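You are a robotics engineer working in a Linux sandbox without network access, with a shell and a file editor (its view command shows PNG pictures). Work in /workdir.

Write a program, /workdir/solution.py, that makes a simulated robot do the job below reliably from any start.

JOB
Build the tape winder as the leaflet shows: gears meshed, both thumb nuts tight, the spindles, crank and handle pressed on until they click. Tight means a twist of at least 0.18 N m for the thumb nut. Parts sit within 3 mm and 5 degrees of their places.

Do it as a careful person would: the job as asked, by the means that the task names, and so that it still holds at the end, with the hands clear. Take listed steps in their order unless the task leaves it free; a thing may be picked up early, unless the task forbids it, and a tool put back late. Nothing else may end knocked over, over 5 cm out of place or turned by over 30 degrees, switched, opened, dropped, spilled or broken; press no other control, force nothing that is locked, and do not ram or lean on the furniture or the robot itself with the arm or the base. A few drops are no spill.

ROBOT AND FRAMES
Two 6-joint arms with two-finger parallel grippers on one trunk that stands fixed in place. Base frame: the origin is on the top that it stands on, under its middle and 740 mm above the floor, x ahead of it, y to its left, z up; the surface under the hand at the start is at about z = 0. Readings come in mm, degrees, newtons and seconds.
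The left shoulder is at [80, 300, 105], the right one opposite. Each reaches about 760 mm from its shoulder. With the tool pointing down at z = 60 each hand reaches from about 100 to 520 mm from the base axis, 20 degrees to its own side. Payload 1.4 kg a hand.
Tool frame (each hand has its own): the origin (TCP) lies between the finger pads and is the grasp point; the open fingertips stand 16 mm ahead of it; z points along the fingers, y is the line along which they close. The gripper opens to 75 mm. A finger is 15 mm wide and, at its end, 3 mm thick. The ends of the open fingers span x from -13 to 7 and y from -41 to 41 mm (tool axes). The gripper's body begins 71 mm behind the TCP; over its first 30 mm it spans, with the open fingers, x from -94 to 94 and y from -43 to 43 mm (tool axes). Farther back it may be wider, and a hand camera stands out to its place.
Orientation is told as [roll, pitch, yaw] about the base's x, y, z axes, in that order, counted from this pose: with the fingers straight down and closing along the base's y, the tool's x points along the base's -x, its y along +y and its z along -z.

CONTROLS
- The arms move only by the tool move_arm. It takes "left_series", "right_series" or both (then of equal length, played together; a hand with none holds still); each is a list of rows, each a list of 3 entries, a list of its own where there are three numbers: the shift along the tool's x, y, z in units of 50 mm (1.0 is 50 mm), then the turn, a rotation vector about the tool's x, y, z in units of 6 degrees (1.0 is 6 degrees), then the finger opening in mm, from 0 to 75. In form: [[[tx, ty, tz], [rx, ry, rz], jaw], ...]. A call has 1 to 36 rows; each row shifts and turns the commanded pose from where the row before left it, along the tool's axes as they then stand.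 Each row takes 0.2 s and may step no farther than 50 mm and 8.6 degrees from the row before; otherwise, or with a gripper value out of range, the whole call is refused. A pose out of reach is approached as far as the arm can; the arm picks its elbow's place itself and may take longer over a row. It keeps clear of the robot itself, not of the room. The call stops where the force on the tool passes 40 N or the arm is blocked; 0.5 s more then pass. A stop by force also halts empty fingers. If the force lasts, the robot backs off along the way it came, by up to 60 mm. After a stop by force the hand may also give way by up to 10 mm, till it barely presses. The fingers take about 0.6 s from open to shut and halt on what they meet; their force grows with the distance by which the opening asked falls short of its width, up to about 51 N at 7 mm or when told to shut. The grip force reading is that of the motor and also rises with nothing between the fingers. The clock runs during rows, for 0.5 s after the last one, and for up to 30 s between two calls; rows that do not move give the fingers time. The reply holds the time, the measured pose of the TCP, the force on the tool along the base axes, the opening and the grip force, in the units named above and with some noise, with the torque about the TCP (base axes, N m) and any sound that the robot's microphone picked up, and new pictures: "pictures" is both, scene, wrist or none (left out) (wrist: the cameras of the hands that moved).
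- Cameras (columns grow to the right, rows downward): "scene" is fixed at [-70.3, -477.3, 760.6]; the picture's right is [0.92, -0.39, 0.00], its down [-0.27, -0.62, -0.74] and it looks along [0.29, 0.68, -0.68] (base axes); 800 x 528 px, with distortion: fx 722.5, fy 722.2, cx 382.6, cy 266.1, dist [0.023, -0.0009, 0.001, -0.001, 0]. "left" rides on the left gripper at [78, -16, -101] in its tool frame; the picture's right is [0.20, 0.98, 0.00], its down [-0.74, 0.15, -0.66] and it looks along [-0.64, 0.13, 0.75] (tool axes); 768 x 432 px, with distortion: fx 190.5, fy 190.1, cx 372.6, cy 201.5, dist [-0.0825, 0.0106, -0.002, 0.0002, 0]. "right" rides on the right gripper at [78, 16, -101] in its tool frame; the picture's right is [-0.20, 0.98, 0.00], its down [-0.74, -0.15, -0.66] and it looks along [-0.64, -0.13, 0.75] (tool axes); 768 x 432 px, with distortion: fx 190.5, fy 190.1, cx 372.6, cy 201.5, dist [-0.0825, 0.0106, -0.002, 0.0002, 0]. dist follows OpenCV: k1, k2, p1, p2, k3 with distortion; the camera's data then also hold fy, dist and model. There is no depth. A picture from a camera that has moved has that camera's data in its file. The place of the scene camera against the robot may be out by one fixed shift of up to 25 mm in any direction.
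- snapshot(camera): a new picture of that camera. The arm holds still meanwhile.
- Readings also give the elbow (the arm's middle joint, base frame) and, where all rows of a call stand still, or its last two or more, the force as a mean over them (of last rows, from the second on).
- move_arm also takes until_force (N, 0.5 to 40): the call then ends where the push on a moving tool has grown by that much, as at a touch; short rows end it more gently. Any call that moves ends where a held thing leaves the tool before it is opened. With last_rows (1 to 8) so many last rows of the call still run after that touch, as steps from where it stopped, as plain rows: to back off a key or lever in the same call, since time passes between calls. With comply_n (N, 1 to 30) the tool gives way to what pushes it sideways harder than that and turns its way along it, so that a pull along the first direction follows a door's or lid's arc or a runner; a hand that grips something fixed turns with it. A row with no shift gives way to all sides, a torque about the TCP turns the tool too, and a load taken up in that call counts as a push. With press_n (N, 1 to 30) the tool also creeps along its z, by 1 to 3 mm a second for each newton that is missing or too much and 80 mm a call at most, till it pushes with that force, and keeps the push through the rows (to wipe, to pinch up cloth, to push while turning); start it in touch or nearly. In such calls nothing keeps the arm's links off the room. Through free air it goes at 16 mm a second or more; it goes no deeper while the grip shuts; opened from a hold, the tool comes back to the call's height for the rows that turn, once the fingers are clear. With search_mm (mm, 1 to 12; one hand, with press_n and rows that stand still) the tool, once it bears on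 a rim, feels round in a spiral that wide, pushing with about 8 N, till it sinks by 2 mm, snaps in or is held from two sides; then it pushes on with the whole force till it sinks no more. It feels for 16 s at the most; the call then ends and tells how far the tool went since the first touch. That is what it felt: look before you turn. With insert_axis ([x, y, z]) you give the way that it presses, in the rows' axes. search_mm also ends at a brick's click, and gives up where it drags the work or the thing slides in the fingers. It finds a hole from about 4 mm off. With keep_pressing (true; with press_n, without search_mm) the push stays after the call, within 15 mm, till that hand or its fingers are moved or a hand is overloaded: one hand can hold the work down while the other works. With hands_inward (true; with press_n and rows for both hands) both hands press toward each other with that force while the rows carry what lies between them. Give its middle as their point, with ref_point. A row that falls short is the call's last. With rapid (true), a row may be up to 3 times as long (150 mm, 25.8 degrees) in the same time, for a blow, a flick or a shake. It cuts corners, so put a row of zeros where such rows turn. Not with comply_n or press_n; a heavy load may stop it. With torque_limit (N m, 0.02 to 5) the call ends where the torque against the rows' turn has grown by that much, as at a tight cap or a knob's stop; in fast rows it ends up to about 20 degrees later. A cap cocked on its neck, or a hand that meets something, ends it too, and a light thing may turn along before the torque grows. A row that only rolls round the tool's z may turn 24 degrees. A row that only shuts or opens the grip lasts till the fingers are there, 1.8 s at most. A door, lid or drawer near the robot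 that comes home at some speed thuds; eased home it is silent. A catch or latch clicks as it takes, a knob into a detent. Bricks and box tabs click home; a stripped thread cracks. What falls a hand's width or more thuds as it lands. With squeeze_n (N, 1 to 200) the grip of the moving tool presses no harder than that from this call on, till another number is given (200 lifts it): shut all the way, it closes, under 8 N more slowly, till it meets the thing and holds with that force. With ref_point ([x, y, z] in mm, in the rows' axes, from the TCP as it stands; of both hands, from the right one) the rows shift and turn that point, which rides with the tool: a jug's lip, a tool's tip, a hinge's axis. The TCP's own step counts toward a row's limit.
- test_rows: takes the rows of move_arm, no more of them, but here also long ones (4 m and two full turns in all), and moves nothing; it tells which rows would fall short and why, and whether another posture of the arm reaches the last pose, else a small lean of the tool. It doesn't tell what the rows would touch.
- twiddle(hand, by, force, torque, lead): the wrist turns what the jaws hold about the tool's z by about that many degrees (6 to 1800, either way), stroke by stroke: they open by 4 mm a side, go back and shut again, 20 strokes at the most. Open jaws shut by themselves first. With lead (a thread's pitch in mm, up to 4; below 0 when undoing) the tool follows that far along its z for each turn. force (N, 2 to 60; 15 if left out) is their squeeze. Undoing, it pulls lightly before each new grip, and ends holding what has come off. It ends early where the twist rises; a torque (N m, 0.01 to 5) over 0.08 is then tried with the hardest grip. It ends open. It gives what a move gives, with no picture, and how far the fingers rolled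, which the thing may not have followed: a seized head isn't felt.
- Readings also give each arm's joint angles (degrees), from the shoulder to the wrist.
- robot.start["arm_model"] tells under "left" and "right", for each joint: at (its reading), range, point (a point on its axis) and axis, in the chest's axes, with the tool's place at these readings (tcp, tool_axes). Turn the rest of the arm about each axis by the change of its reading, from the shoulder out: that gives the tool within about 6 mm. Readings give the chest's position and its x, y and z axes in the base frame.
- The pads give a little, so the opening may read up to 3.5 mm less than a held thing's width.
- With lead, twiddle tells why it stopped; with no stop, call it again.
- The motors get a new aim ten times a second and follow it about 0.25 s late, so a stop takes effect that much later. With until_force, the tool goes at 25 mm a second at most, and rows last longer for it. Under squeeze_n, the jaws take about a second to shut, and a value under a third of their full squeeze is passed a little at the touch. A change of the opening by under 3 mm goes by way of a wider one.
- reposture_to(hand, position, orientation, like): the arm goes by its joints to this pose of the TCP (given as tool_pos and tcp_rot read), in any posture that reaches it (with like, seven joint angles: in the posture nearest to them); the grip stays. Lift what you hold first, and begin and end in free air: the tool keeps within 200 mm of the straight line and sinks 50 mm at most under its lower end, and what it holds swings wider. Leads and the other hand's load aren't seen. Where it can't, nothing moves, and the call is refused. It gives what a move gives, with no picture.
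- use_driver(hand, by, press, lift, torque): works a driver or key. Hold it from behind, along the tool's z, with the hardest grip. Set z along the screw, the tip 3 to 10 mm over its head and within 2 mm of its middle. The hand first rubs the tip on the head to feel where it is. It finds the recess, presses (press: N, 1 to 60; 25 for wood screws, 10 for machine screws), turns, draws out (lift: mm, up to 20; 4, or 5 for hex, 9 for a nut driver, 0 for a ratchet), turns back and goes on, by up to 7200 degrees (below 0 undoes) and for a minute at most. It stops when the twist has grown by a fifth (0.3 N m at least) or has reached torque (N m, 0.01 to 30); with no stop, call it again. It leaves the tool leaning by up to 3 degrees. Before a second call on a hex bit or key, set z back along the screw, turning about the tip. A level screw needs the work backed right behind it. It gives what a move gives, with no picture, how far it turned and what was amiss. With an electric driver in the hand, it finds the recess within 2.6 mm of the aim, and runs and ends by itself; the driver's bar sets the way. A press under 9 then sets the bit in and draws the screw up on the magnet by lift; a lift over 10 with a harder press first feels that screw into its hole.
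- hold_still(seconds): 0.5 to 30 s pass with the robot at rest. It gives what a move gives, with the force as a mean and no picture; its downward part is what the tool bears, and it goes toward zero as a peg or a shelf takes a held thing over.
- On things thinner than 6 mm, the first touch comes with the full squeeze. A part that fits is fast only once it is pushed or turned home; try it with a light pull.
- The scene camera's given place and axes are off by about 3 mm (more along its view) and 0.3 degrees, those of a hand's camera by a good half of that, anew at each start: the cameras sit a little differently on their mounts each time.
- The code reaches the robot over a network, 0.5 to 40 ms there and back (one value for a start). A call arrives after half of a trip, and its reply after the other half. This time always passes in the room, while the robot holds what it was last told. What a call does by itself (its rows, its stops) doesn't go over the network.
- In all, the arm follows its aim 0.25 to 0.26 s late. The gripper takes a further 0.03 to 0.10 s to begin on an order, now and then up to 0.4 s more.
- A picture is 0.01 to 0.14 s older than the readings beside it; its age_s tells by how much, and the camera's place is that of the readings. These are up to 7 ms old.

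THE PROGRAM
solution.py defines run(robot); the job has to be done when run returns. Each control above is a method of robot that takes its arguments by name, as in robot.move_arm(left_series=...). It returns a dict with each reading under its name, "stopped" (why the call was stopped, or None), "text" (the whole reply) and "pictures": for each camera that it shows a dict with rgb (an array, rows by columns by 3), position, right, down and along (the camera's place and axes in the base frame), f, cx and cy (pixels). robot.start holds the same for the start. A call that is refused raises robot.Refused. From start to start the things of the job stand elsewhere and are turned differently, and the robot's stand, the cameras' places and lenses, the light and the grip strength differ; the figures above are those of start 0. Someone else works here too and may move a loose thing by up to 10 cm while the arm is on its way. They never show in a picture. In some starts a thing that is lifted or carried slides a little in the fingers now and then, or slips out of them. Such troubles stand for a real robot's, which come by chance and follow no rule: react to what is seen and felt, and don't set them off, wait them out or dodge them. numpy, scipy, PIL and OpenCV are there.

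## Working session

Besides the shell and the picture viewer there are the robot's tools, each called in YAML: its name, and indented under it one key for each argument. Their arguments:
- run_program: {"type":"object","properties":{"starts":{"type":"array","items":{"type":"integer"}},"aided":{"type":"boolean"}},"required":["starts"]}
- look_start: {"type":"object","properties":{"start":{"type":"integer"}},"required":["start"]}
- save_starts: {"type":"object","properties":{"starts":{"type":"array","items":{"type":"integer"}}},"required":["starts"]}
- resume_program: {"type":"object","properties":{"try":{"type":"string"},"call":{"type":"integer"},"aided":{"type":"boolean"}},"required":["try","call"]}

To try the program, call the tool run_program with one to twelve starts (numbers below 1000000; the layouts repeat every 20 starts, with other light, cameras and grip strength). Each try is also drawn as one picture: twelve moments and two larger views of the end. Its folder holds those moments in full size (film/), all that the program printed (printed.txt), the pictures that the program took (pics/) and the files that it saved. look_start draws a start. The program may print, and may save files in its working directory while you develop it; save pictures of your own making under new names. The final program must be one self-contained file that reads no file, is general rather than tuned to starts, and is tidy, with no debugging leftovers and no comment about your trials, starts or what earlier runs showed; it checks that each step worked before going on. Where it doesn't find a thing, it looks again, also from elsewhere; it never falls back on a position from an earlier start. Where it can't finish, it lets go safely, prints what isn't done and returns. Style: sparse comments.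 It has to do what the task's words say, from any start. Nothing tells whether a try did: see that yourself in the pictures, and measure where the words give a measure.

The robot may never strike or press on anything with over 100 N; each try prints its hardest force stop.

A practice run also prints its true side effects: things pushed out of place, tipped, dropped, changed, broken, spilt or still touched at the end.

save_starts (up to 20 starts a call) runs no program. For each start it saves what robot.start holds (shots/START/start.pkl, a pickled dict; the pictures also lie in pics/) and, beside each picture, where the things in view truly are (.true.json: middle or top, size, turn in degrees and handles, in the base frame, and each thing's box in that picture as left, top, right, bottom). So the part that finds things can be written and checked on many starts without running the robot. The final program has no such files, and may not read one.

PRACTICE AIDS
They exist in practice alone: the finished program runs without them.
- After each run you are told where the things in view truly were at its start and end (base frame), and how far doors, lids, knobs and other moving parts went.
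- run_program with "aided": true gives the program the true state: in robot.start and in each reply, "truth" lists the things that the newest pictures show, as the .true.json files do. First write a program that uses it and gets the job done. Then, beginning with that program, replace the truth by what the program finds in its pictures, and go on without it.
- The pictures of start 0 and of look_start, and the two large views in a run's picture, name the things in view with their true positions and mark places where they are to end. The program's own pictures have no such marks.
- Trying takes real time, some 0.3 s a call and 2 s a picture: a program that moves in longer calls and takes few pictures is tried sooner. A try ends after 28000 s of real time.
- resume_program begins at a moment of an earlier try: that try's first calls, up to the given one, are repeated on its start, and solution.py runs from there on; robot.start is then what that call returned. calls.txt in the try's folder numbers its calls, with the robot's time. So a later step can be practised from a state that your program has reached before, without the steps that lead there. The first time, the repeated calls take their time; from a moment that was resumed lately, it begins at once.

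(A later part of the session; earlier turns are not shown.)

run_program:
  starts: [600,601,602,603,604,605,606,607,608,609,610,611]

```text
start 600: the program ran to its end; ended at 984 s after 383 calls; force stops 0; side effects: none; picture: runs/040_start600/film.png
truly, at the start (base frame, mm): winder base middle [305.0, 200.0, 38.0], turned -90.0 degrees; ball bearing middle [239.0, 17.0, 19.0], turned -90.0 degrees; ball bearing middle [239.0, -45.0, 19.0], turned -90.0 degrees; ball bearing middle [239.0, -107.0, 19.0], turned -90.0 degrees; crank gear middle [265.0, 532.0, 28.0], turned -98.0 degrees; double gear middle [247.0, 414.0, 23.0], turned -98.0 degrees; spindle gear middle [319.0, 398.0, 32.0], turned -98.0 degrees; cassette deck middle [397.0, 452.0, 26.0], turned -98.0 degrees; pillar middle [401.0, 17.0, 26.0], turned -90.0 degrees; washer middle [293.0, 17.0, 19.0], turned -90.0 degrees; pillar middle [401.0, -45.0, 26.0], turned -90.0 degrees; washer middle [293.0, -45.0, 19.0], turned -90.0 degrees; thumb nut middle [347.0, 17.0, 16.0], turned -90.0 degrees; thumb nut middle [347.0, -45.0, 16.0], turned -90.0 degrees; drive spindle middle [293.0, -107.0, 20.0], turned -90.0 degrees; idler spindle middle [347.0, -107.0, 20.0], turned -90.0 degrees
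truly, at the end (base frame, mm): winder base middle [305.0, 200.0, 38.0], turned -91.0 degrees; crank gear middle [260.0, 136.0, 37.0], turned -35.0 degrees; double gear middle [297.0, 158.0, 32.0], turned -75.0 degrees; spindle gear middle [335.0, 178.0, 41.0], turned -90.0 degrees; cassette deck middle [335.0, 200.0, 58.0], turned -91.0 degrees; pillar middle [334.0, 132.0, 33.0], turned -163.0 degrees; washer middle [334.0, 132.0, 59.0], turned -130.0 degrees; pillar middle [336.0, 268.0, 33.0], turned -51.0 degrees; washer middle [336.0, 267.0, 59.0], turned -124.0 degrees; thumb nut middle [334.0, 131.0, 67.0], turned -152.0 degrees; thumb nut middle [335.0, 267.0, 67.0], turned 124.0 degrees; drive spindle middle [335.0, 178.0, 69.0], turned 20.0 degrees; idler spindle middle [335.0, 221.0, 69.0], turned -115.0 degrees; crank arm middle [246.0, 128.0, 56.0], turned -150.0 degrees; crank handle middle [229.0, 118.0, 67.0], turned 60.0 degrees; pink record cloth middle [634.0, -244.0, 15.0]
thumb nut: tightened with 0.31 N m
thumb nut: tightened with 0.33 N m
The tape winder is built.

start 601: the program ran to its end; ended at 1064 s after 418 calls; force stops 0; side effects: none; picture: runs/040_start601/film.png
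truly, at the start (base frame, mm): winder base middle [305.0, 200.0, 38.0], turned -90.0 degrees; ball bearing middle [239.0, 17.0, 19.0], turned -90.0 degrees; ball bearing middle [239.0, -45.0, 19.0], turned -90.0 degrees; ball bearing middle [239.0, -107.0, 19.0], turned -90.0 degrees; crank gear middle [258.0, 512.0, 28.0], turned -89.0 degrees; double gear middle [261.0, 392.0, 23.0], turned -89.0 degrees; spindle gear middle [334.0, 389.0, 32.0], turned -89.0 degrees; cassette deck middle [402.0, 456.0, 26.0], turned -89.0 degrees; pillar middle [401.0, 17.0, 26.0], turned -90.0 degrees; washer middle [293.0, 17.0, 19.0], turned -90.0 degrees; pillar middle [401.0, -45.0, 26.0], turned -90.0 degrees; washer middle [293.0, -45.0, 19.0], turned -90.0 degrees; thumb nut middle [347.0, 17.0, 16.0], turned -90.0 degrees; thumb nut middle [347.0, -45.0, 16.0], turned -90.0 degrees; drive spindle middle [293.0, -107.0, 20.0], turned -90.0 degrees; idler spindle middle [347.0, -107.0, 20.0], turned -90.0 degrees
truly, at the end (base frame, mm): winder base middle [305.0, 200.0, 38.0], turned -90.0 degrees; crank gear middle [260.0, 136.0, 37.0], turned 26.0 degrees; double gear middle [298.0, 158.0, 32.0], turned -149.0 degrees; cassette deck middle [335.0, 200.0, 58.0], turned -90.0 degrees; pillar middle [334.0, 132.0, 33.0], turned -1.0 degrees; washer middle [334.0, 132.0, 59.0], turned -135.0 degrees; thumb nut middle [335.0, 132.0, 67.0], turned -154.0 degrees; thumb nut middle [335.0, 268.0, 67.0], turned -78.0 degrees; drive spindle middle [336.0, 178.0, 69.0], turned 1.0 degrees; idler spindle middle [335.0, 221.0, 69.0], turned -115.0 degrees; crank arm middle [247.0, 128.0, 56.0], turned -150.0 degrees; crank handle middle [230.0, 118.0, 67.0], turned -158.0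 degrees; pink record cloth middle [634.0, -244.0, 15.0]; winder parts board middle [321.0, -45.0, 11.0], turned -90.0 degrees; gear board middle [327.0, 454.0, 9.0], turned -89.0 degrees; leaflet middle [589.0, 312.0, 133.0], turned -87.0 degrees
double gear: it does not go on
washer: it does not go on
thumb nut: tightened with 0.34 N m
thumb nut: tightened with 0.35 N m
The tape winder is built.

start 602: the program ran to its end; ended at 991 s after 381 calls; force stops 0; side effects: none; picture: runs/040_start602/film.png
truly, at the start (base frame, mm): winder base middle [305.0, 200.0, 38.0], turned -90.0 degrees; ball bearing middle [239.0, 17.0, 19.0], turned -90.0 degrees; ball bearing middle [239.0, -45.0, 19.0], turned -90.0 degrees; crank gear middle [271.0, 506.0, 28.0], turned -89.0 degrees; double gear middle [273.0, 386.0, 23.0], turned -89.0 degrees; spindle gear middle [346.0, 383.0, 32.0], turned -89.0 degrees; cassette deck middle [415.0, 449.0, 26.0], turned -89.0 degrees; pillar middle [401.0, 17.0, 26.0], turned -90.0 degrees; washer middle [293.0, 17.0, 19.0], turned -90.0 degrees; pillar middle [401.0, -45.0, 26.0], turned -90.0 degrees; washer middle [293.0, -45.0, 19.0], turned -90.0 degrees; thumb nut middle [347.0, 17.0, 16.0], turned -90.0 degrees; thumb nut middle [347.0, -45.0, 16.0], turned -90.0 degrees; drive spindle middle [293.0, -107.0, 20.0], turned -90.0 degrees; idler spindle middle [347.0, -107.0, 20.0], turned -90.0 degrees; crank arm middle [344.0, 493.0, 19.0], turned -89.0 degrees
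truly, at the end (base frame, mm): winder base middle [305.0, 200.0, 38.0], turned -90.0 degrees; crank gear middle [261.0, 136.0, 37.0], turned 1.0 degrees; double gear middle [299.0, 158.0, 32.0], turned -19.0 degrees; spindle gear middle [336.0, 178.0, 41.0], turned -23.0 degrees; cassette deck middle [336.0, 200.0, 58.0], turned -90.0 degrees; washer middle [336.0, 132.0, 59.0], turned -119.0 degrees; pillar middle [336.0, 268.0, 33.0], turned -48.0 degrees; washer middle [336.0, 268.0, 59.0], turned -119.0 degrees; thumb nut middle [335.0, 132.0, 67.0], turned -150.0 degrees; thumb nut middle [335.0, 268.0, 67.0], turned 147.0 degrees; drive spindle middle [336.0, 178.0, 69.0], turned 66.0 degrees; idler spindle middle [336.0, 221.0, 69.0], turned -115.0 degrees; crank arm middle [248.0, 128.0, 56.0], turned -150.0 degrees; crank handle middle [231.0, 118.0, 67.0], turned 77.0 degrees; pink record cloth middle [634.0, -244.0, 15.0]; winder parts board middle [320.0, -46.0, 11.0], turned -90.0 degrees
thumb nut: tightened with 0.30 N m
thumb nut: tightened with 0.30 N m
drive spindle: it does not go on
The tape winder is built.

start 603: the program ran to its end; ended at 1034 s after 398 calls; force stops 0; side effects: none; picture: runs/040_start603/film.png
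truly, at the start (base frame, mm): winder base middle [305.0, 200.0, 38.0], turned -90.0 degrees; ball bearing middle [239.0, 17.0, 19.0], turned -90.0 degrees; ball bearing middle [239.0, -45.0, 19.0], turned -90.0 degrees; ball bearing middle [239.0, -107.0, 19.0], turned -90.0 degrees; crank gear middle [243.0, 495.0, 28.0], turned -86.0 degrees; double gear middle [252.0, 376.0, 23.0], turned -86.0 degrees; spindle gear middle [325.0, 376.0, 32.0], turned -86.0 degrees; cassette deck middle [390.0, 446.0, 26.0], turned -86.0 degrees; pillar middle [401.0, 17.0, 26.0], turned -90.0 degrees; washer middle [293.0, 17.0, 19.0], turned -90.0 degrees; pillar middle [401.0, -45.0, 26.0], turned -90.0 degrees; washer middle [293.0, -45.0, 19.0], turned -90.0 degrees; thumb nut middle [347.0, 17.0, 16.0], turned -90.0 degrees; thumb nut middle [347.0, -45.0, 16.0], turned -90.0 degrees; drive spindle middle [293.0, -107.0, 20.0], turned -90.0 degrees; idler spindle middle [347.0, -107.0, 20.0], turned -90.0 degrees
truly, at the end (base frame, mm): winder base middle [305.0, 200.0, 38.0], turned -90.0 degrees; crank gear middle [261.0, 136.0, 37.0], turned 8.0 degrees; double gear middle [298.0, 159.0, 32.0], turned -75.0 degrees; cassette deck middle [335.0, 201.0, 58.0], turned -90.0 degrees; pillar middle [335.0, 133.0, 33.0], turned -4.0 degrees; washer middle [335.0, 133.0, 59.0], turned -135.0 degrees; thumb nut middle [335.0, 132.0, 67.0], turned -154.0 degrees; thumb nut middle [336.0, 268.0, 67.0], turned -92.0 degrees; drive spindle middle [336.0, 179.0, 69.0], turned 42.0 degrees; idler spindle middle [336.0, 222.0, 69.0], turned -114.0 degrees; crank arm middle [247.0, 129.0, 56.0], turned -151.0 degrees; crank handle middle [230.0, 119.0, 67.0], turned -141.0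 degrees; pink record cloth middle [634.0, -244.0, 15.0]; winder parts board middle [320.0, -45.0, 11.0], turned -90.0 degrees; gear board middle [315.0, 440.0, 9.0], turned -86.0 degrees; leaflet middle [588.0, 131.0, 133.0], turned -85.0 degrees
spindle gear: it is not where it was
thumb nut: tightened with 0.33 N m
thumb nut: tightened with 0.30 N m
crank: it does not go on
The tape winder is built.

start 604: the program ran to its end; ended at 1068 s after 428 calls; force stops 0; side effects: none; picture: runs/040_start604/film.png
truly, at the start (base frame, mm): winder base middle [262.0, 192.0, 38.0], turned -99.0 degrees; ball bearing middle [239.0, 17.0, 19.0], turned -90.0 degrees; ball bearing middle [239.0, -45.0, 19.0], turned -90.0 degrees; ball bearing middle [239.0, -107.0, 19.0], turned -90.0 degrees; crank gear middle [229.0, 521.0, 28.0], turned -88.0 degrees; double gear middle [232.0, 401.0, 23.0], turned -88.0 degrees; spindle gear middle [306.0, 398.0, 32.0], turned -88.0 degrees; cassette deck middle [374.0, 465.0, 26.0], turned -88.0 degrees; pillar middle [401.0, 17.0, 26.0], turned -90.0 degrees; washer middle [293.0, 17.0, 19.0], turned -90.0 degrees; pillar middle [401.0, -45.0, 26.0], turned -90.0 degrees; washer middle [293.0, -45.0, 19.0], turned -90.0 degrees; thumb nut middle [347.0, 17.0, 16.0], turned -90.0 degrees; thumb nut middle [347.0, -45.0, 16.0], turned -90.0 degrees; drive spindle middle [293.0, -107.0, 20.0], turned -90.0 degrees; idler spindle middle [347.0, -107.0, 20.0], turned -90.0 degrees
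truly, at the end (base frame, mm): winder base middle [262.0, 192.0, 38.0], turned -99.0 degrees; crank gear middle [209.0, 135.0, 37.0], turned 2.0 degrees; double gear middle [249.0, 152.0, 32.0], turned -43.0 degrees; cassette deck middle [292.0, 187.0, 58.0], turned -99.0 degrees; washer middle [282.0, 120.0, 59.0], turned -140.0 degrees; thumb nut middle [282.0, 120.0, 67.0], turned -163.0 degrees; thumb nut middle [302.0, 254.0, 67.0], turned -78.0 degrees; drive spindle middle [289.0, 165.0, 69.0], turned 49.0 degrees; idler spindle middle [296.0, 208.0, 69.0], turned -137.0 degrees; crank arm middle [195.0, 129.0, 56.0], turned -159.0 degrees; crank handle middle [177.0, 122.0, 68.0], turned 115.0 degrees; pink record cloth middle [634.0, -244.0, 15.0]; winder parts board middle [321.0, -45.0, 11.0], turned -90.0 degrees; gear board middle [299.0, 463.0, 9.0], turned -88.0 degrees; leaflet middle [595.0, 254.0, 133.0], turned -88.0 degrees
washer: it does not go on
thumb nut: tightened with 0.30 N m
thumb nut: tightened with 0.31 N m
drive spindle: it does not go on
The tape winder is built.

start 605: the program ran to its end; ended at 986 s after 380 calls; force stops 0; side effects: none; picture: runs/040_start605/film.png
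truly, at the start (base frame, mm): winder base middle [305.0, 200.0, 38.0], turned -90.0 degrees; ball bearing middle [239.0, 17.0, 19.0], turned -90.0 degrees; crank gear middle [252.0, 525.0, 28.0], turned -98.0 degrees; double gear middle [234.0, 406.0, 23.0], turned -98.0 degrees; spindle gear middle [306.0, 391.0, 32.0], turned -98.0 degrees; cassette deck middle [385.0, 445.0, 26.0], turned -98.0 degrees; pillar middle [401.0, 17.0, 26.0], turned -90.0 degrees; washer middle [293.0, 17.0, 19.0], turned -90.0 degrees; pillar middle [401.0, -45.0, 26.0], turned -90.0 degrees; washer middle [293.0, -45.0, 19.0], turned -90.0 degrees; thumb nut middle [347.0, 17.0, 16.0], turned -90.0 degrees; thumb nut middle [347.0, -45.0, 16.0], turned -90.0 degrees; drive spindle middle [293.0, -107.0, 20.0], turned -90.0 degrees; idler spindle middle [347.0, -107.0, 20.0], turned -90.0 degrees; crank arm middle [322.0, 500.0, 19.0], turned -98.0 degrees; crank handle middle [401.0, -107.0, 22.0], turned -90.0 degrees
truly, at the end (base frame, mm): winder base middle [305.0, 200.0, 38.0], turned -90.0 degrees; crank gear middle [261.0, 137.0, 37.0], turned -19.0 degrees; double gear middle [298.0, 159.0, 32.0], turned -100.0 degrees; spindle gear middle [336.0, 179.0, 41.0], turned -48.0 degrees; cassette deck middle [335.0, 201.0, 58.0], turned -90.0 degrees; pillar middle [335.0, 132.0, 33.0], turned -2.0 degrees; pillar middle [336.0, 268.0, 33.0], turned -51.0 degrees; washer middle [336.0, 268.0, 59.0], turned -124.0 degrees; thumb nut middle [335.0, 132.0, 67.0], turned -154.0 degrees; thumb nut middle [336.0, 268.0, 67.0], turned -96.0 degrees; drive spindle middle [336.0, 179.0, 69.0], turned -2.0 degrees; idler spindle middle [336.0, 222.0, 69.0], turned -114.0 degrees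; crank arm middle [247.0, 129.0, 56.0], turned -150.0 degrees; crank handle middle [230.0, 119.0, 67.0], turned -142.0 degrees; pink record cloth middle [634.0, -244.0, 15.0]; winder parts board middle [320.0, -45.0, 11.0], turned -90.0 degrees
thumb nut: tightened with 0.31 N m
thumb nut: tightened with 0.36 N m
The tape winder is built.

start 606: the program ran to its end; ended at 993 s after 380 calls; force stops 0; side effects: none; picture: runs/040_start606/film.png
truly, at the start (base frame, mm): winder base middle [293.0, 198.0, 38.0], turned -89.0 degrees; ball bearing middle [239.0, 17.0, 19.0], turned -90.0 degrees; ball bearing middle [239.0, -45.0, 19.0], turned -90.0 degrees; ball bearing middle [239.0, -107.0, 19.0], turned -90.0 degrees; crank gear middle [267.0, 511.0, 28.0], turned -93.0 degrees; double gear middle [260.0, 391.0, 23.0], turned -93.0 degrees; spindle gear middle [332.0, 382.0, 32.0], turned -93.0 degrees; cassette deck middle [406.0, 442.0, 26.0], turned -93.0 degrees; pillar middle [401.0, 17.0, 26.0], turned -90.0 degrees; washer middle [293.0, 17.0, 19.0], turned -90.0 degrees; pillar middle [401.0, -45.0, 26.0], turned -90.0 degrees; washer middle [293.0, -45.0, 19.0], turned -90.0 degrees; thumb nut middle [347.0, 17.0, 16.0], turned -90.0 degrees; thumb nut middle [347.0, -45.0, 16.0], turned -90.0 degrees; drive spindle middle [293.0, -107.0, 20.0], turned -90.0 degrees; idler spindle middle [347.0, -107.0, 20.0], turned -90.0 degrees
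truly, at the end (base frame, mm): winder base middle [293.0, 198.0, 38.0], turned -89.0 degrees; crank gear middle [250.0, 133.0, 37.0], turned -22.0 degrees; double gear middle [287.0, 156.0, 32.0], turned -69.0 degrees; spindle gear middle [324.0, 176.0, 41.0], turned -75.0 degrees; cassette deck middle [323.0, 198.0, 58.0], turned -90.0 degrees; pillar middle [324.0, 131.0, 33.0], turned -164.0 degrees; washer middle [324.0, 131.0, 59.0], turned -118.0 degrees; pillar middle [322.0, 266.0, 33.0], turned -52.0 degrees; washer middle [322.0, 266.0, 59.0], turned -123.0 degrees; thumb nut middle [324.0, 130.0, 67.0], turned -156.0 degrees; thumb nut middle [322.0, 266.0, 67.0], turned 124.0 degrees; drive spindle middle [324.0, 176.0, 69.0], turned 14.0 degrees; idler spindle middle [323.0, 220.0, 69.0], turned -117.0 degrees; crank arm middle [236.0, 125.0, 56.0], turned -148.0 degrees; crank handle middle [220.0, 114.0, 67.0], turned 56.0 degrees; pink record cloth middle [634.0, -244.0, 15.0]
thumb nut: tightened with 0.29 N m
thumb nut: tightened with 0.30 N m
The tape winder is built.

start 607: the program ran to its end; ended at 1018 s after 392 calls; force stops 0; side effects: none; picture: runs/040_start607/film.png
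truly, at the start (base frame, mm): winder base middle [305.0, 200.0, 38.0], turned -90.0 degrees; ball bearing middle [239.0, 17.0, 19.0], turned -90.0 degrees; ball bearing middle [239.0, -45.0, 19.0], turned -90.0 degrees; ball bearing middle [239.0, -107.0, 19.0], turned -90.0 degrees; crank gear middle [224.0, 529.0, 28.0], turned -92.0 degrees; double gear middle [219.0, 409.0, 23.0], turned -92.0 degrees; spindle gear middle [292.0, 401.0, 32.0], turned -92.0 degrees; cassette deck middle [365.0, 463.0, 26.0], turned -92.0 degrees; pillar middle [401.0, 17.0, 26.0], turned -90.0 degrees; washer middle [293.0, 17.0, 19.0], turned -90.0 degrees; pillar middle [401.0, -45.0, 26.0], turned -90.0 degrees; washer middle [293.0, -45.0, 19.0], turned -90.0 degrees; thumb nut middle [347.0, 17.0, 16.0], turned -90.0 degrees; thumb nut middle [347.0, -45.0, 16.0], turned -90.0 degrees; drive spindle middle [293.0, -107.0, 20.0], turned -90.0 degrees; idler spindle middle [347.0, -107.0, 20.0], turned -90.0 degrees
truly, at the end (base frame, mm): winder base middle [306.0, 201.0, 38.0], turned -90.0 degrees; crank gear middle [261.0, 137.0, 37.0], turned -14.0 degrees; double gear middle [299.0, 159.0, 32.0], turned -110.0 degrees; cassette deck middle [336.0, 201.0, 58.0], turned -90.0 degrees; pillar middle [335.0, 132.0, 33.0], turned -163.0 degrees; washer middle [335.0, 132.0, 59.0], turned -136.0 degrees; thumb nut middle [335.0, 132.0, 67.0], turned -154.0 degrees; thumb nut middle [336.0, 268.0, 67.0], turned 123.0 degrees; drive spindle middle [337.0, 179.0, 69.0], turned -2.0 degrees; idler spindle middle [336.0, 222.0, 69.0], turned -115.0 degrees; crank arm middle [248.0, 130.0, 56.0], turned -151.0 degrees; crank handle middle [231.0, 120.0, 68.0], turned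 59.0 degrees; pink record cloth middle [634.0, -244.0, 15.0]; winder parts board middle [321.0, -45.0, 11.0], turned -90.0 degrees; leaflet middle [591.0, 161.0, 133.0], turned -88.0 degrees; gear board middle [290.0, 466.0, 9.0], turned -92.0 degrees
thumb nut: tightened with 0.33 N m
thumb nut: tightened with 0.35 N m
crank: it does not go on
The tape winder is built.

start 608: the program ran to its end; ended at 1208 s after 482 calls; force stops 0; side effects: none; picture: runs/040_start608/film.png
truly, at the start (base frame, mm): winder base middle [262.0, 193.0, 38.0], turned -94.0 degrees; ball bearing middle [239.0, 17.0, 19.0], turned -90.0 degrees; ball bearing middle [239.0, -45.0, 19.0], turned -90.0 degrees; ball bearing middle [239.0, -107.0, 19.0], turned -90.0 degrees; crank gear middle [220.0, 520.0, 28.0], turned -96.0 degrees; double gear middle [207.0, 401.0, 23.0], turned -96.0 degrees; spindle gear middle [279.0, 388.0, 32.0], turned -96.0 degrees; cassette deck middle [356.0, 445.0, 26.0], turned -96.0 degrees; pillar middle [401.0, 17.0, 26.0], turned -90.0 degrees; washer middle [293.0, 17.0, 19.0], turned -90.0 degrees; pillar middle [401.0, -45.0, 26.0], turned -90.0 degrees; washer middle [293.0, -45.0, 19.0], turned -90.0 degrees; thumb nut middle [347.0, 17.0, 16.0], turned -90.0 degrees; thumb nut middle [347.0, -45.0, 16.0], turned -90.0 degrees; drive spindle middle [293.0, -107.0, 20.0], turned -90.0 degrees; idler spindle middle [347.0, -107.0, 20.0], turned -90.0 degrees
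truly, at the end (base frame, mm): winder base middle [262.0, 193.0, 38.0], turned -94.0 degrees; crank gear middle [214.0, 132.0, 37.0], turned 22.0 degrees; double gear middle [253.0, 151.0, 32.0], turned -87.0 degrees; cassette deck middle [293.0, 191.0, 58.0], turned -94.0 degrees; pillar middle [288.0, 123.0, 33.0], turned -7.0 degrees; washer middle [288.0, 123.0, 59.0], turned -127.0 degrees; pillar middle [297.0, 259.0, 33.0], turned -53.0 degrees; washer middle [298.0, 259.0, 59.0], turned -125.0 degrees; thumb nut middle [288.0, 123.0, 67.0], turned -159.0 degrees; thumb nut middle [297.0, 259.0, 67.0], turned -164.0 degrees; drive spindle middle [292.0, 169.0, 69.0], turned -5.0 degrees; idler spindle middle [294.0, 212.0, 69.0], turned -120.0 degrees; crank arm middle [200.0, 125.0, 56.0], turned -154.0 degrees; crank handle middle [183.0, 116.0, 67.0], turned 124.0 degrees; pink record cloth middle [634.0, -244.0, 15.0]; winder parts board middle [320.0, -45.0, 11.0], turned -90.0 degrees
bearing: it did not stay where it was put
crank gear: it does not go on
thumb nut: tightened with 0.31 N m
thumb nut: it is not where it was
thumb nut: tightened with 0.30 N m
The tape winder is built.

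start 609: the program ran to its end; ended at 1037 s after 401 calls; force stops 0; side effects: none; picture: runs/040_start609/film.png
truly, at the start (base frame, mm): winder base middle [273.0, 186.0, 38.0], turned -90.0 degrees; ball bearing middle [237.0, 8.0, 19.0], turned -90.0 degrees; ball bearing middle [237.0, -54.0, 19.0], turned -90.0 degrees; ball bearing middle [238.0, -116.0, 19.0], turned -90.0 degrees; crank gear middle [260.0, 544.0, 28.0], turned -103.0 degrees; double gear middle [233.0, 427.0, 23.0], turned -103.0 degrees; spindle gear middle [303.0, 405.0, 32.0], turned -103.0 degrees; cassette deck middle [385.0, 453.0, 26.0], turned -103.0 degrees; pillar middle [399.0, 9.0, 26.0], turned -90.0 degrees; washer middle [291.0, 8.0, 19.0], turned -90.0 degrees; pillar middle [399.0, -53.0, 26.0], turned -90.0 degrees; washer middle [291.0, -54.0, 19.0], turned -90.0 degrees; thumb nut middle [345.0, 9.0, 16.0], turned -90.0 degrees; thumb nut middle [345.0, -53.0, 16.0], turned -90.0 degrees; drive spindle middle [292.0, -116.0, 20.0], turned -90.0 degrees; idler spindle middle [346.0, -115.0, 20.0], turned -90.0 degrees
truly, at the end (base frame, mm): winder base middle [273.0, 186.0, 38.0], turned -90.0 degrees; crank gear middle [229.0, 121.0, 37.0], turned -36.0 degrees; double gear middle [266.0, 144.0, 32.0], turned -116.0 degrees; cassette deck middle [303.0, 186.0, 58.0], turned -90.0 degrees; washer middle [303.0, 118.0, 59.0], turned -125.0 degrees; pillar middle [303.0, 254.0, 33.0], turned -54.0 degrees; washer middle [303.0, 254.0, 59.0], turned -125.0 degrees; thumb nut middle [304.0, 118.0, 67.0], turned -156.0 degrees; thumb nut middle [303.0, 254.0, 67.0], turned -65.0 degrees; drive spindle middle [304.0, 165.0, 69.0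], turned 4.0 degrees; idler spindle middle [303.0, 208.0, 69.0], turned -119.0 degrees; crank arm middle [215.0, 113.0, 56.0], turned -150.0 degrees; crank handle middle [198.0, 104.0, 67.0], turned -148.0 degrees; pink record cloth middle [634.0, -244.0, 15.0]; winder parts board middle [319.0, -53.0, 11.0], turned -90.0 degrees; gear board middle [312.0, 470.0, 9.0], turned -103.0 degrees
thumb nut: tightened with 0.30 N m
thumb nut: tightened with 0.38 N m
The tape winder is built.

start 610: the program ran to its end; ended at 1087 s after 431 calls; force stops 0; side effects: none; picture: runs/040_start610/film.png
truly, at the start (base frame, mm): winder base middle [305.0, 200.0, 38.0], turned -90.0 degrees; ball bearing middle [239.0, 17.0, 19.0], turned -90.0 degrees; ball bearing middle [239.0, -45.0, 19.0], turned -90.0 degrees; ball bearing middle [239.0, -107.0, 19.0], turned -90.0 degrees; crank gear middle [237.0, 532.0, 28.0], turned -101.0 degrees; double gear middle [214.0, 415.0, 23.0], turned -101.0 degrees; spindle gear middle [285.0, 396.0, 32.0], turned -101.0 degrees; cassette deck middle [366.0, 446.0, 26.0], turned -101.0 degrees; pillar middle [401.0, 17.0, 26.0], turned -90.0 degrees; washer middle [293.0, 17.0, 19.0], turned -90.0 degrees; pillar middle [401.0, -45.0, 26.0], turned -90.0 degrees; washer middle [293.0, -45.0, 19.0], turned -90.0 degrees; thumb nut middle [347.0, 17.0, 16.0], turned -90.0 degrees; thumb nut middle [347.0, -45.0, 16.0], turned -90.0 degrees; drive spindle middle [293.0, -107.0, 20.0], turned -90.0 degrees; idler spindle middle [347.0, -107.0, 20.0], turned -90.0 degrees
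truly, at the end (base frame, mm): winder base middle [306.0, 201.0, 38.0], turned -91.0 degrees; crank gear middle [262.0, 137.0, 37.0], turned -31.0 degrees; double gear middle [299.0, 159.0, 32.0], turned -104.0 degrees; cassette deck middle [337.0, 201.0, 58.0], turned -91.0 degrees; pillar middle [335.0, 133.0, 33.0], turned -163.0 degrees; washer middle [335.0, 133.0, 59.0], turned -136.0 degrees; washer middle [337.0, 269.0, 59.0], turned -124.0 degrees; thumb nut middle [336.0, 132.0, 67.0], turned -151.0 degrees; thumb nut middle [337.0, 268.0, 67.0], turned 126.0 degrees; drive spindle middle [337.0, 179.0, 69.0], turned 17.0 degrees; idler spindle middle [337.0, 222.0, 69.0], turned -116.0 degrees; crank arm middle [248.0, 130.0, 56.0], turned -151.0 degrees; crank handle middle [230.0, 120.0, 67.0], turned 59.0 degrees; pink record cloth middle [634.0, -244.0, 15.0]; winder parts board middle [320.0, -45.0, 11.0], turned -90.0 degrees; leaflet middle [592.0, 223.0, 133.0], turned -86.0 degrees
bearing: it does not go on
deck: it does not go on
thumb nut: tightened with 0.32 N m
thumb nut: tightened with 0.33 N m
crank: it does not go on
The tape winder is built.

start 611: the program ran to its end; ended at 1048 s after 412 calls; force stops 0; side effects: none; picture: runs/040_start611/film.png
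truly, at the start (base frame, mm): winder base middle [266.0, 185.0, 38.0], turned -87.0 degrees; ball bearing middle [239.0, 17.0, 19.0], turned -90.0 degrees; ball bearing middle [239.0, -45.0, 19.0], turned -90.0 degrees; ball bearing middle [239.0, -107.0, 19.0], turned -90.0 degrees; crank gear middle [230.0, 532.0, 28.0], turned -95.0 degrees; double gear middle [220.0, 412.0, 23.0], turned -95.0 degrees; spindle gear middle [292.0, 401.0, 32.0], turned -95.0 degrees; cassette deck middle [367.0, 459.0, 26.0], turned -95.0 degrees; pillar middle [401.0, 17.0, 26.0], turned -90.0 degrees; washer middle [293.0, 17.0, 19.0], turned -90.0 degrees; pillar middle [401.0, -45.0, 26.0], turned -90.0 degrees; washer middle [293.0, -45.0, 19.0], turned -90.0 degrees; thumb nut middle [347.0, 17.0, 16.0], turned -90.0 degrees; thumb nut middle [347.0, -45.0, 16.0], turned -90.0 degrees; drive spindle middle [293.0, -107.0, 20.0], turned -90.0 degrees; idler spindle middle [347.0, -107.0, 20.0], turned -90.0 degrees
truly, at the end (base frame, mm): winder base middle [266.0, 185.0, 38.0], turned -87.0 degrees; crank gear middle [226.0, 119.0, 37.0], turned -10.0 degrees; double gear middle [262.0, 143.0, 32.0], turned -175.0 degrees; cassette deck middle [296.0, 187.0, 58.0], turned -87.0 degrees; pillar middle [300.0, 119.0, 33.0], turned -169.0 degrees; washer middle [300.0, 119.0, 59.0], turned -125.0 degrees; thumb nut middle [300.0, 119.0, 67.0], turned -160.0 degrees; thumb nut middle [292.0, 254.0, 67.0], turned -158.0 degrees; drive spindle middle [298.0, 165.0, 69.0], turned 16.0 degrees; idler spindle middle [295.0, 208.0, 69.0], turned -121.0 degrees; crank arm middle [212.0, 110.0, 56.0], turned -147.0 degrees; crank handle middle [196.0, 100.0, 67.0], turned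 66.0 degrees; pink record cloth middle [634.0, -244.0, 15.0]; winder parts board middle [320.0, -44.0, 11.0], turned -90.0 degrees; gear board middle [293.0, 466.0, 9.0], turned -95.0 degrees; leaflet middle [585.0, 127.0, 133.0], turned -93.0 degrees
bearing: it does not go on
double gear: it does not go on
thumb nut: tightened with 0.35 N m
thumb nut: it does not go on
thumb nut: tightened with 0.30 N m
The tape winder is built.
```

```bash
cd /workdir && ls runs/040_start608 && head -c 1500 runs/040_start608/calls.txt && ls runs/040_start608/pics | tail -8 && ls runs/040_start608/film && for d in runs/040_*; do echo $d $(grep -ci "snap\|click" $d/calls.txt) $(grep -ci thud $d/calls.txt); done
```

```text
calls.txt
film
film.png
pics
printed.txt
solution.py
1 2.2 s move_arm
2 7.5 s move_arm
3 10.4 s move_arm
4 16.1 s move_arm
5 19.2 s move_arm
6 22.8 s move_arm
7 30.6 s move_arm
8 33.0 s move_arm
9 34.6 s move_arm
10 35.6 s move_arm
11 36.7 s move_arm
12 38.6 s move_arm
13 44.2 s move_arm
14 46.7 s move_arm
15 48.8 s move_arm
16 51.0 s move_arm
17 52.2 s move_arm
18 54.5 s move_arm
19 60.8 s move_arm
20 63.4 s move_arm
21 65.5 s move_arm
22 67.7 s move_arm
23 69.2 s move_arm
24 70.2 s move_arm
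25 71.3 s move_arm
26 73.2 s move_arm
27 77.9 s move_arm
28 80.3 s move_arm
29 82.5 s move_arm
30 84.7 s move_arm
31 87.0 s move_arm
32 88.7 s move_arm
33 89.8 s move_arm
34 92.2 s move_arm
35 98.5 s move_arm
36 100.9 s move_arm
37 102.5 s move_arm
38 103.4 s move_arm
39 104.3 s move_arm
40 105.9 s move_arm
41 107.7 s move_arm
42 113.6 s move_arm
43 117.0 s move_arm
44 119.1 s move_arm
45 121.3 s move_arm
46 123.4 s move_arm
47 125.6 s move_arm
48 127.7 s move_arm
49 129.1 s move_arm
50 130.3 s move_arm
51 132.6 s move_arm
52 139.1 s move_arm
53 142.8 s move_arm
54 143.8 s move_arm
55 147.2 s move_arm
56 150.2 s move_arm
57 157.0 s move_arm
58 162.7 s move_arm
59 165.2 s move_arm
60 167.4 s move_arm
61 168.8 s move_arm
62 169.7 s move_arm
63 170.9 s move_arm
64 173.0 s move_arm
65 177.7 s move_arm
66 180.2 s move_arm
67 182.3 s move_arm
68 184.4 s move_arm
69 186.0 s move_arm
70 187.2 s move_arm
71 189.5 s move_arm
72 196.5 s move_arm
73 202.5 s move_arm
74 205.0 s move_arm
75 207.1 s move_arm
76 209.3 s move_arm
77 210.4 s move_arm
78 212521_left.json
521_left.png
532_left.json
532_left.png
535_left.json
535_left.png
536_left.json
536_left.png
00_0s.png
01_44s.png
02_87s.png
03_128s.png
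04_187s.png
05_280s.png
06_396s.png
07_544s.png
08_751s.png
09_887s.png
10_1041s.png
11_1208s.png
runs/040_start600 0 0
runs/040_start601 0 0
runs/040_start602 0 0
runs/040_start603 0 0
runs/040_start604 0 0
runs/040_start605 0 0
runs/040_start606 0 0
runs/040_start607 0 0
runs/040_start608 0 0
runs/040_start609 0 0
runs/040_start610 0 0
runs/040_start611 0 0
```

View /workdir/runs/040_start608/film.png

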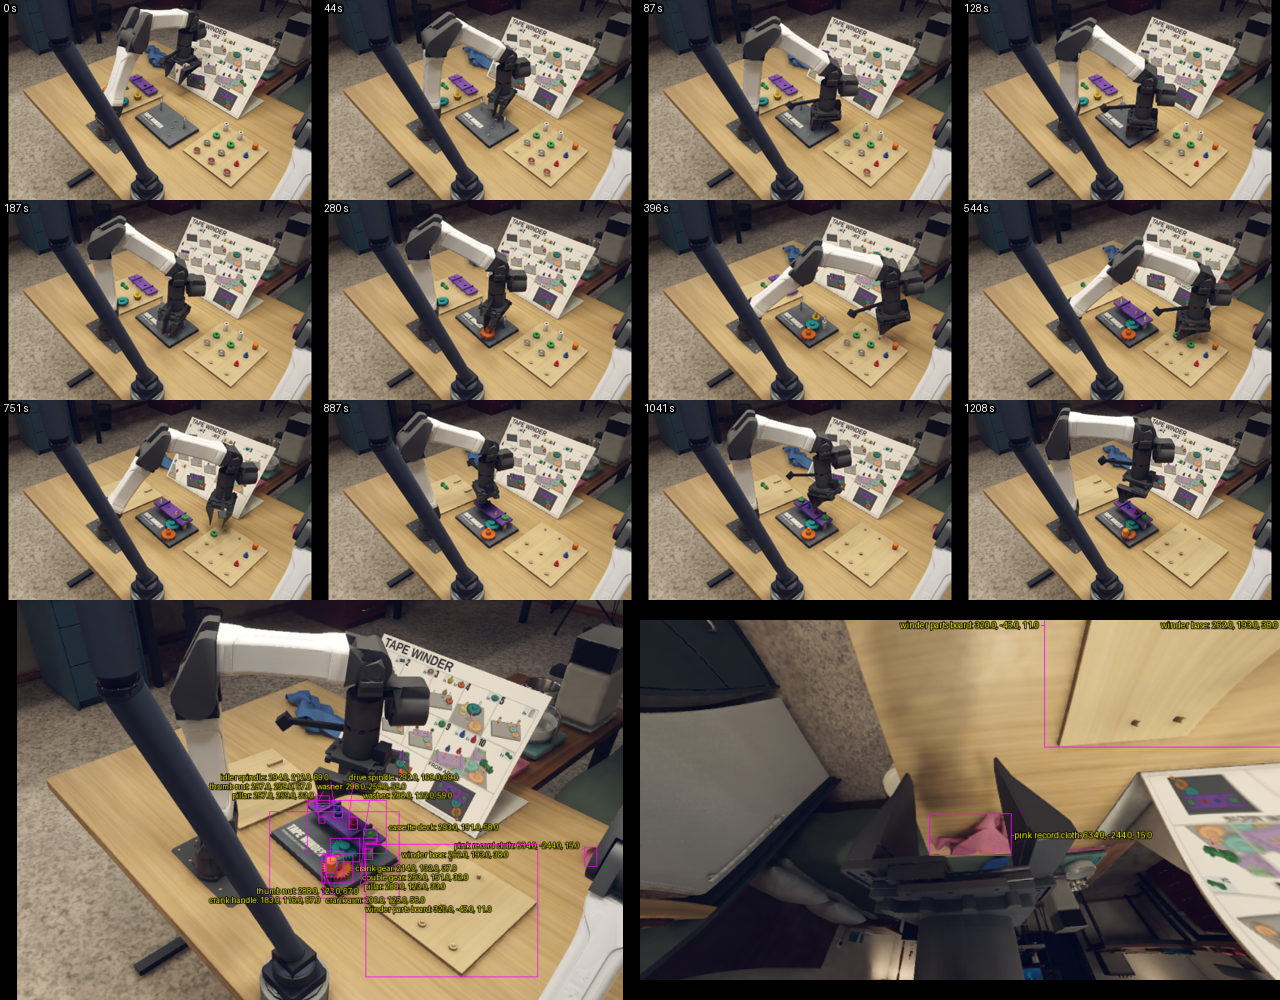

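```bash
cd /workdir && grep -n -i "snap\|click\|thud\|sound" solution.py | head -30; python3 - <<'E'
import glob,cv2,numpy as np
ims=[]
for d in sorted(glob.glob('runs/040_*')):
    f=sorted(glob.glob(d+'/pics/*_left.png'))[-1]
    im=cv2.imread(f)[20:260,220:540]
    im=cv2.resize(im,None,fx=1.35,fy=1.35,interpolation=cv2.INTER_CUBIC)
    cv2.putText(im,d[-3:],(5,20),0,0.7,(255,255,255),2)
    ims.append(im)
cv2.imwrite('/tmp/m.png',np.vstack([np.hstack(ims[i:i+4]) for i in (0,4,8)]))
E
```

```text
479:        self.sounds = []
522:        self.sounds += [str(reply["heard"])] if "heard" in reply else []
809:            sound = [b for b in bodies if view.supports[b] is None or view.supports[b] > .45]
810:            if len(sound) == len(bodies):
812:            bodies = sound
963:CLICKING = (IDLER, DRIVE, CRANK, HANDLE)
1209:        arm.sounds.clear()
1286:    def clicked(self, body):
1287:        return body.kind in CLICKING and any("snap" in sound for sound in self.arm.sounds)
1293:        for force in (6, 8, 11, 14) if kind in CLICKING else (6, 8, 11):
1296:            if self.clicked(body):
1300:            if kind not in CLICKING and left < (home if force > 6 else home - 2.5):
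1335:            if borne_out(view, body) or self.clicked(body):
1337:        if self.clicked(body):
```

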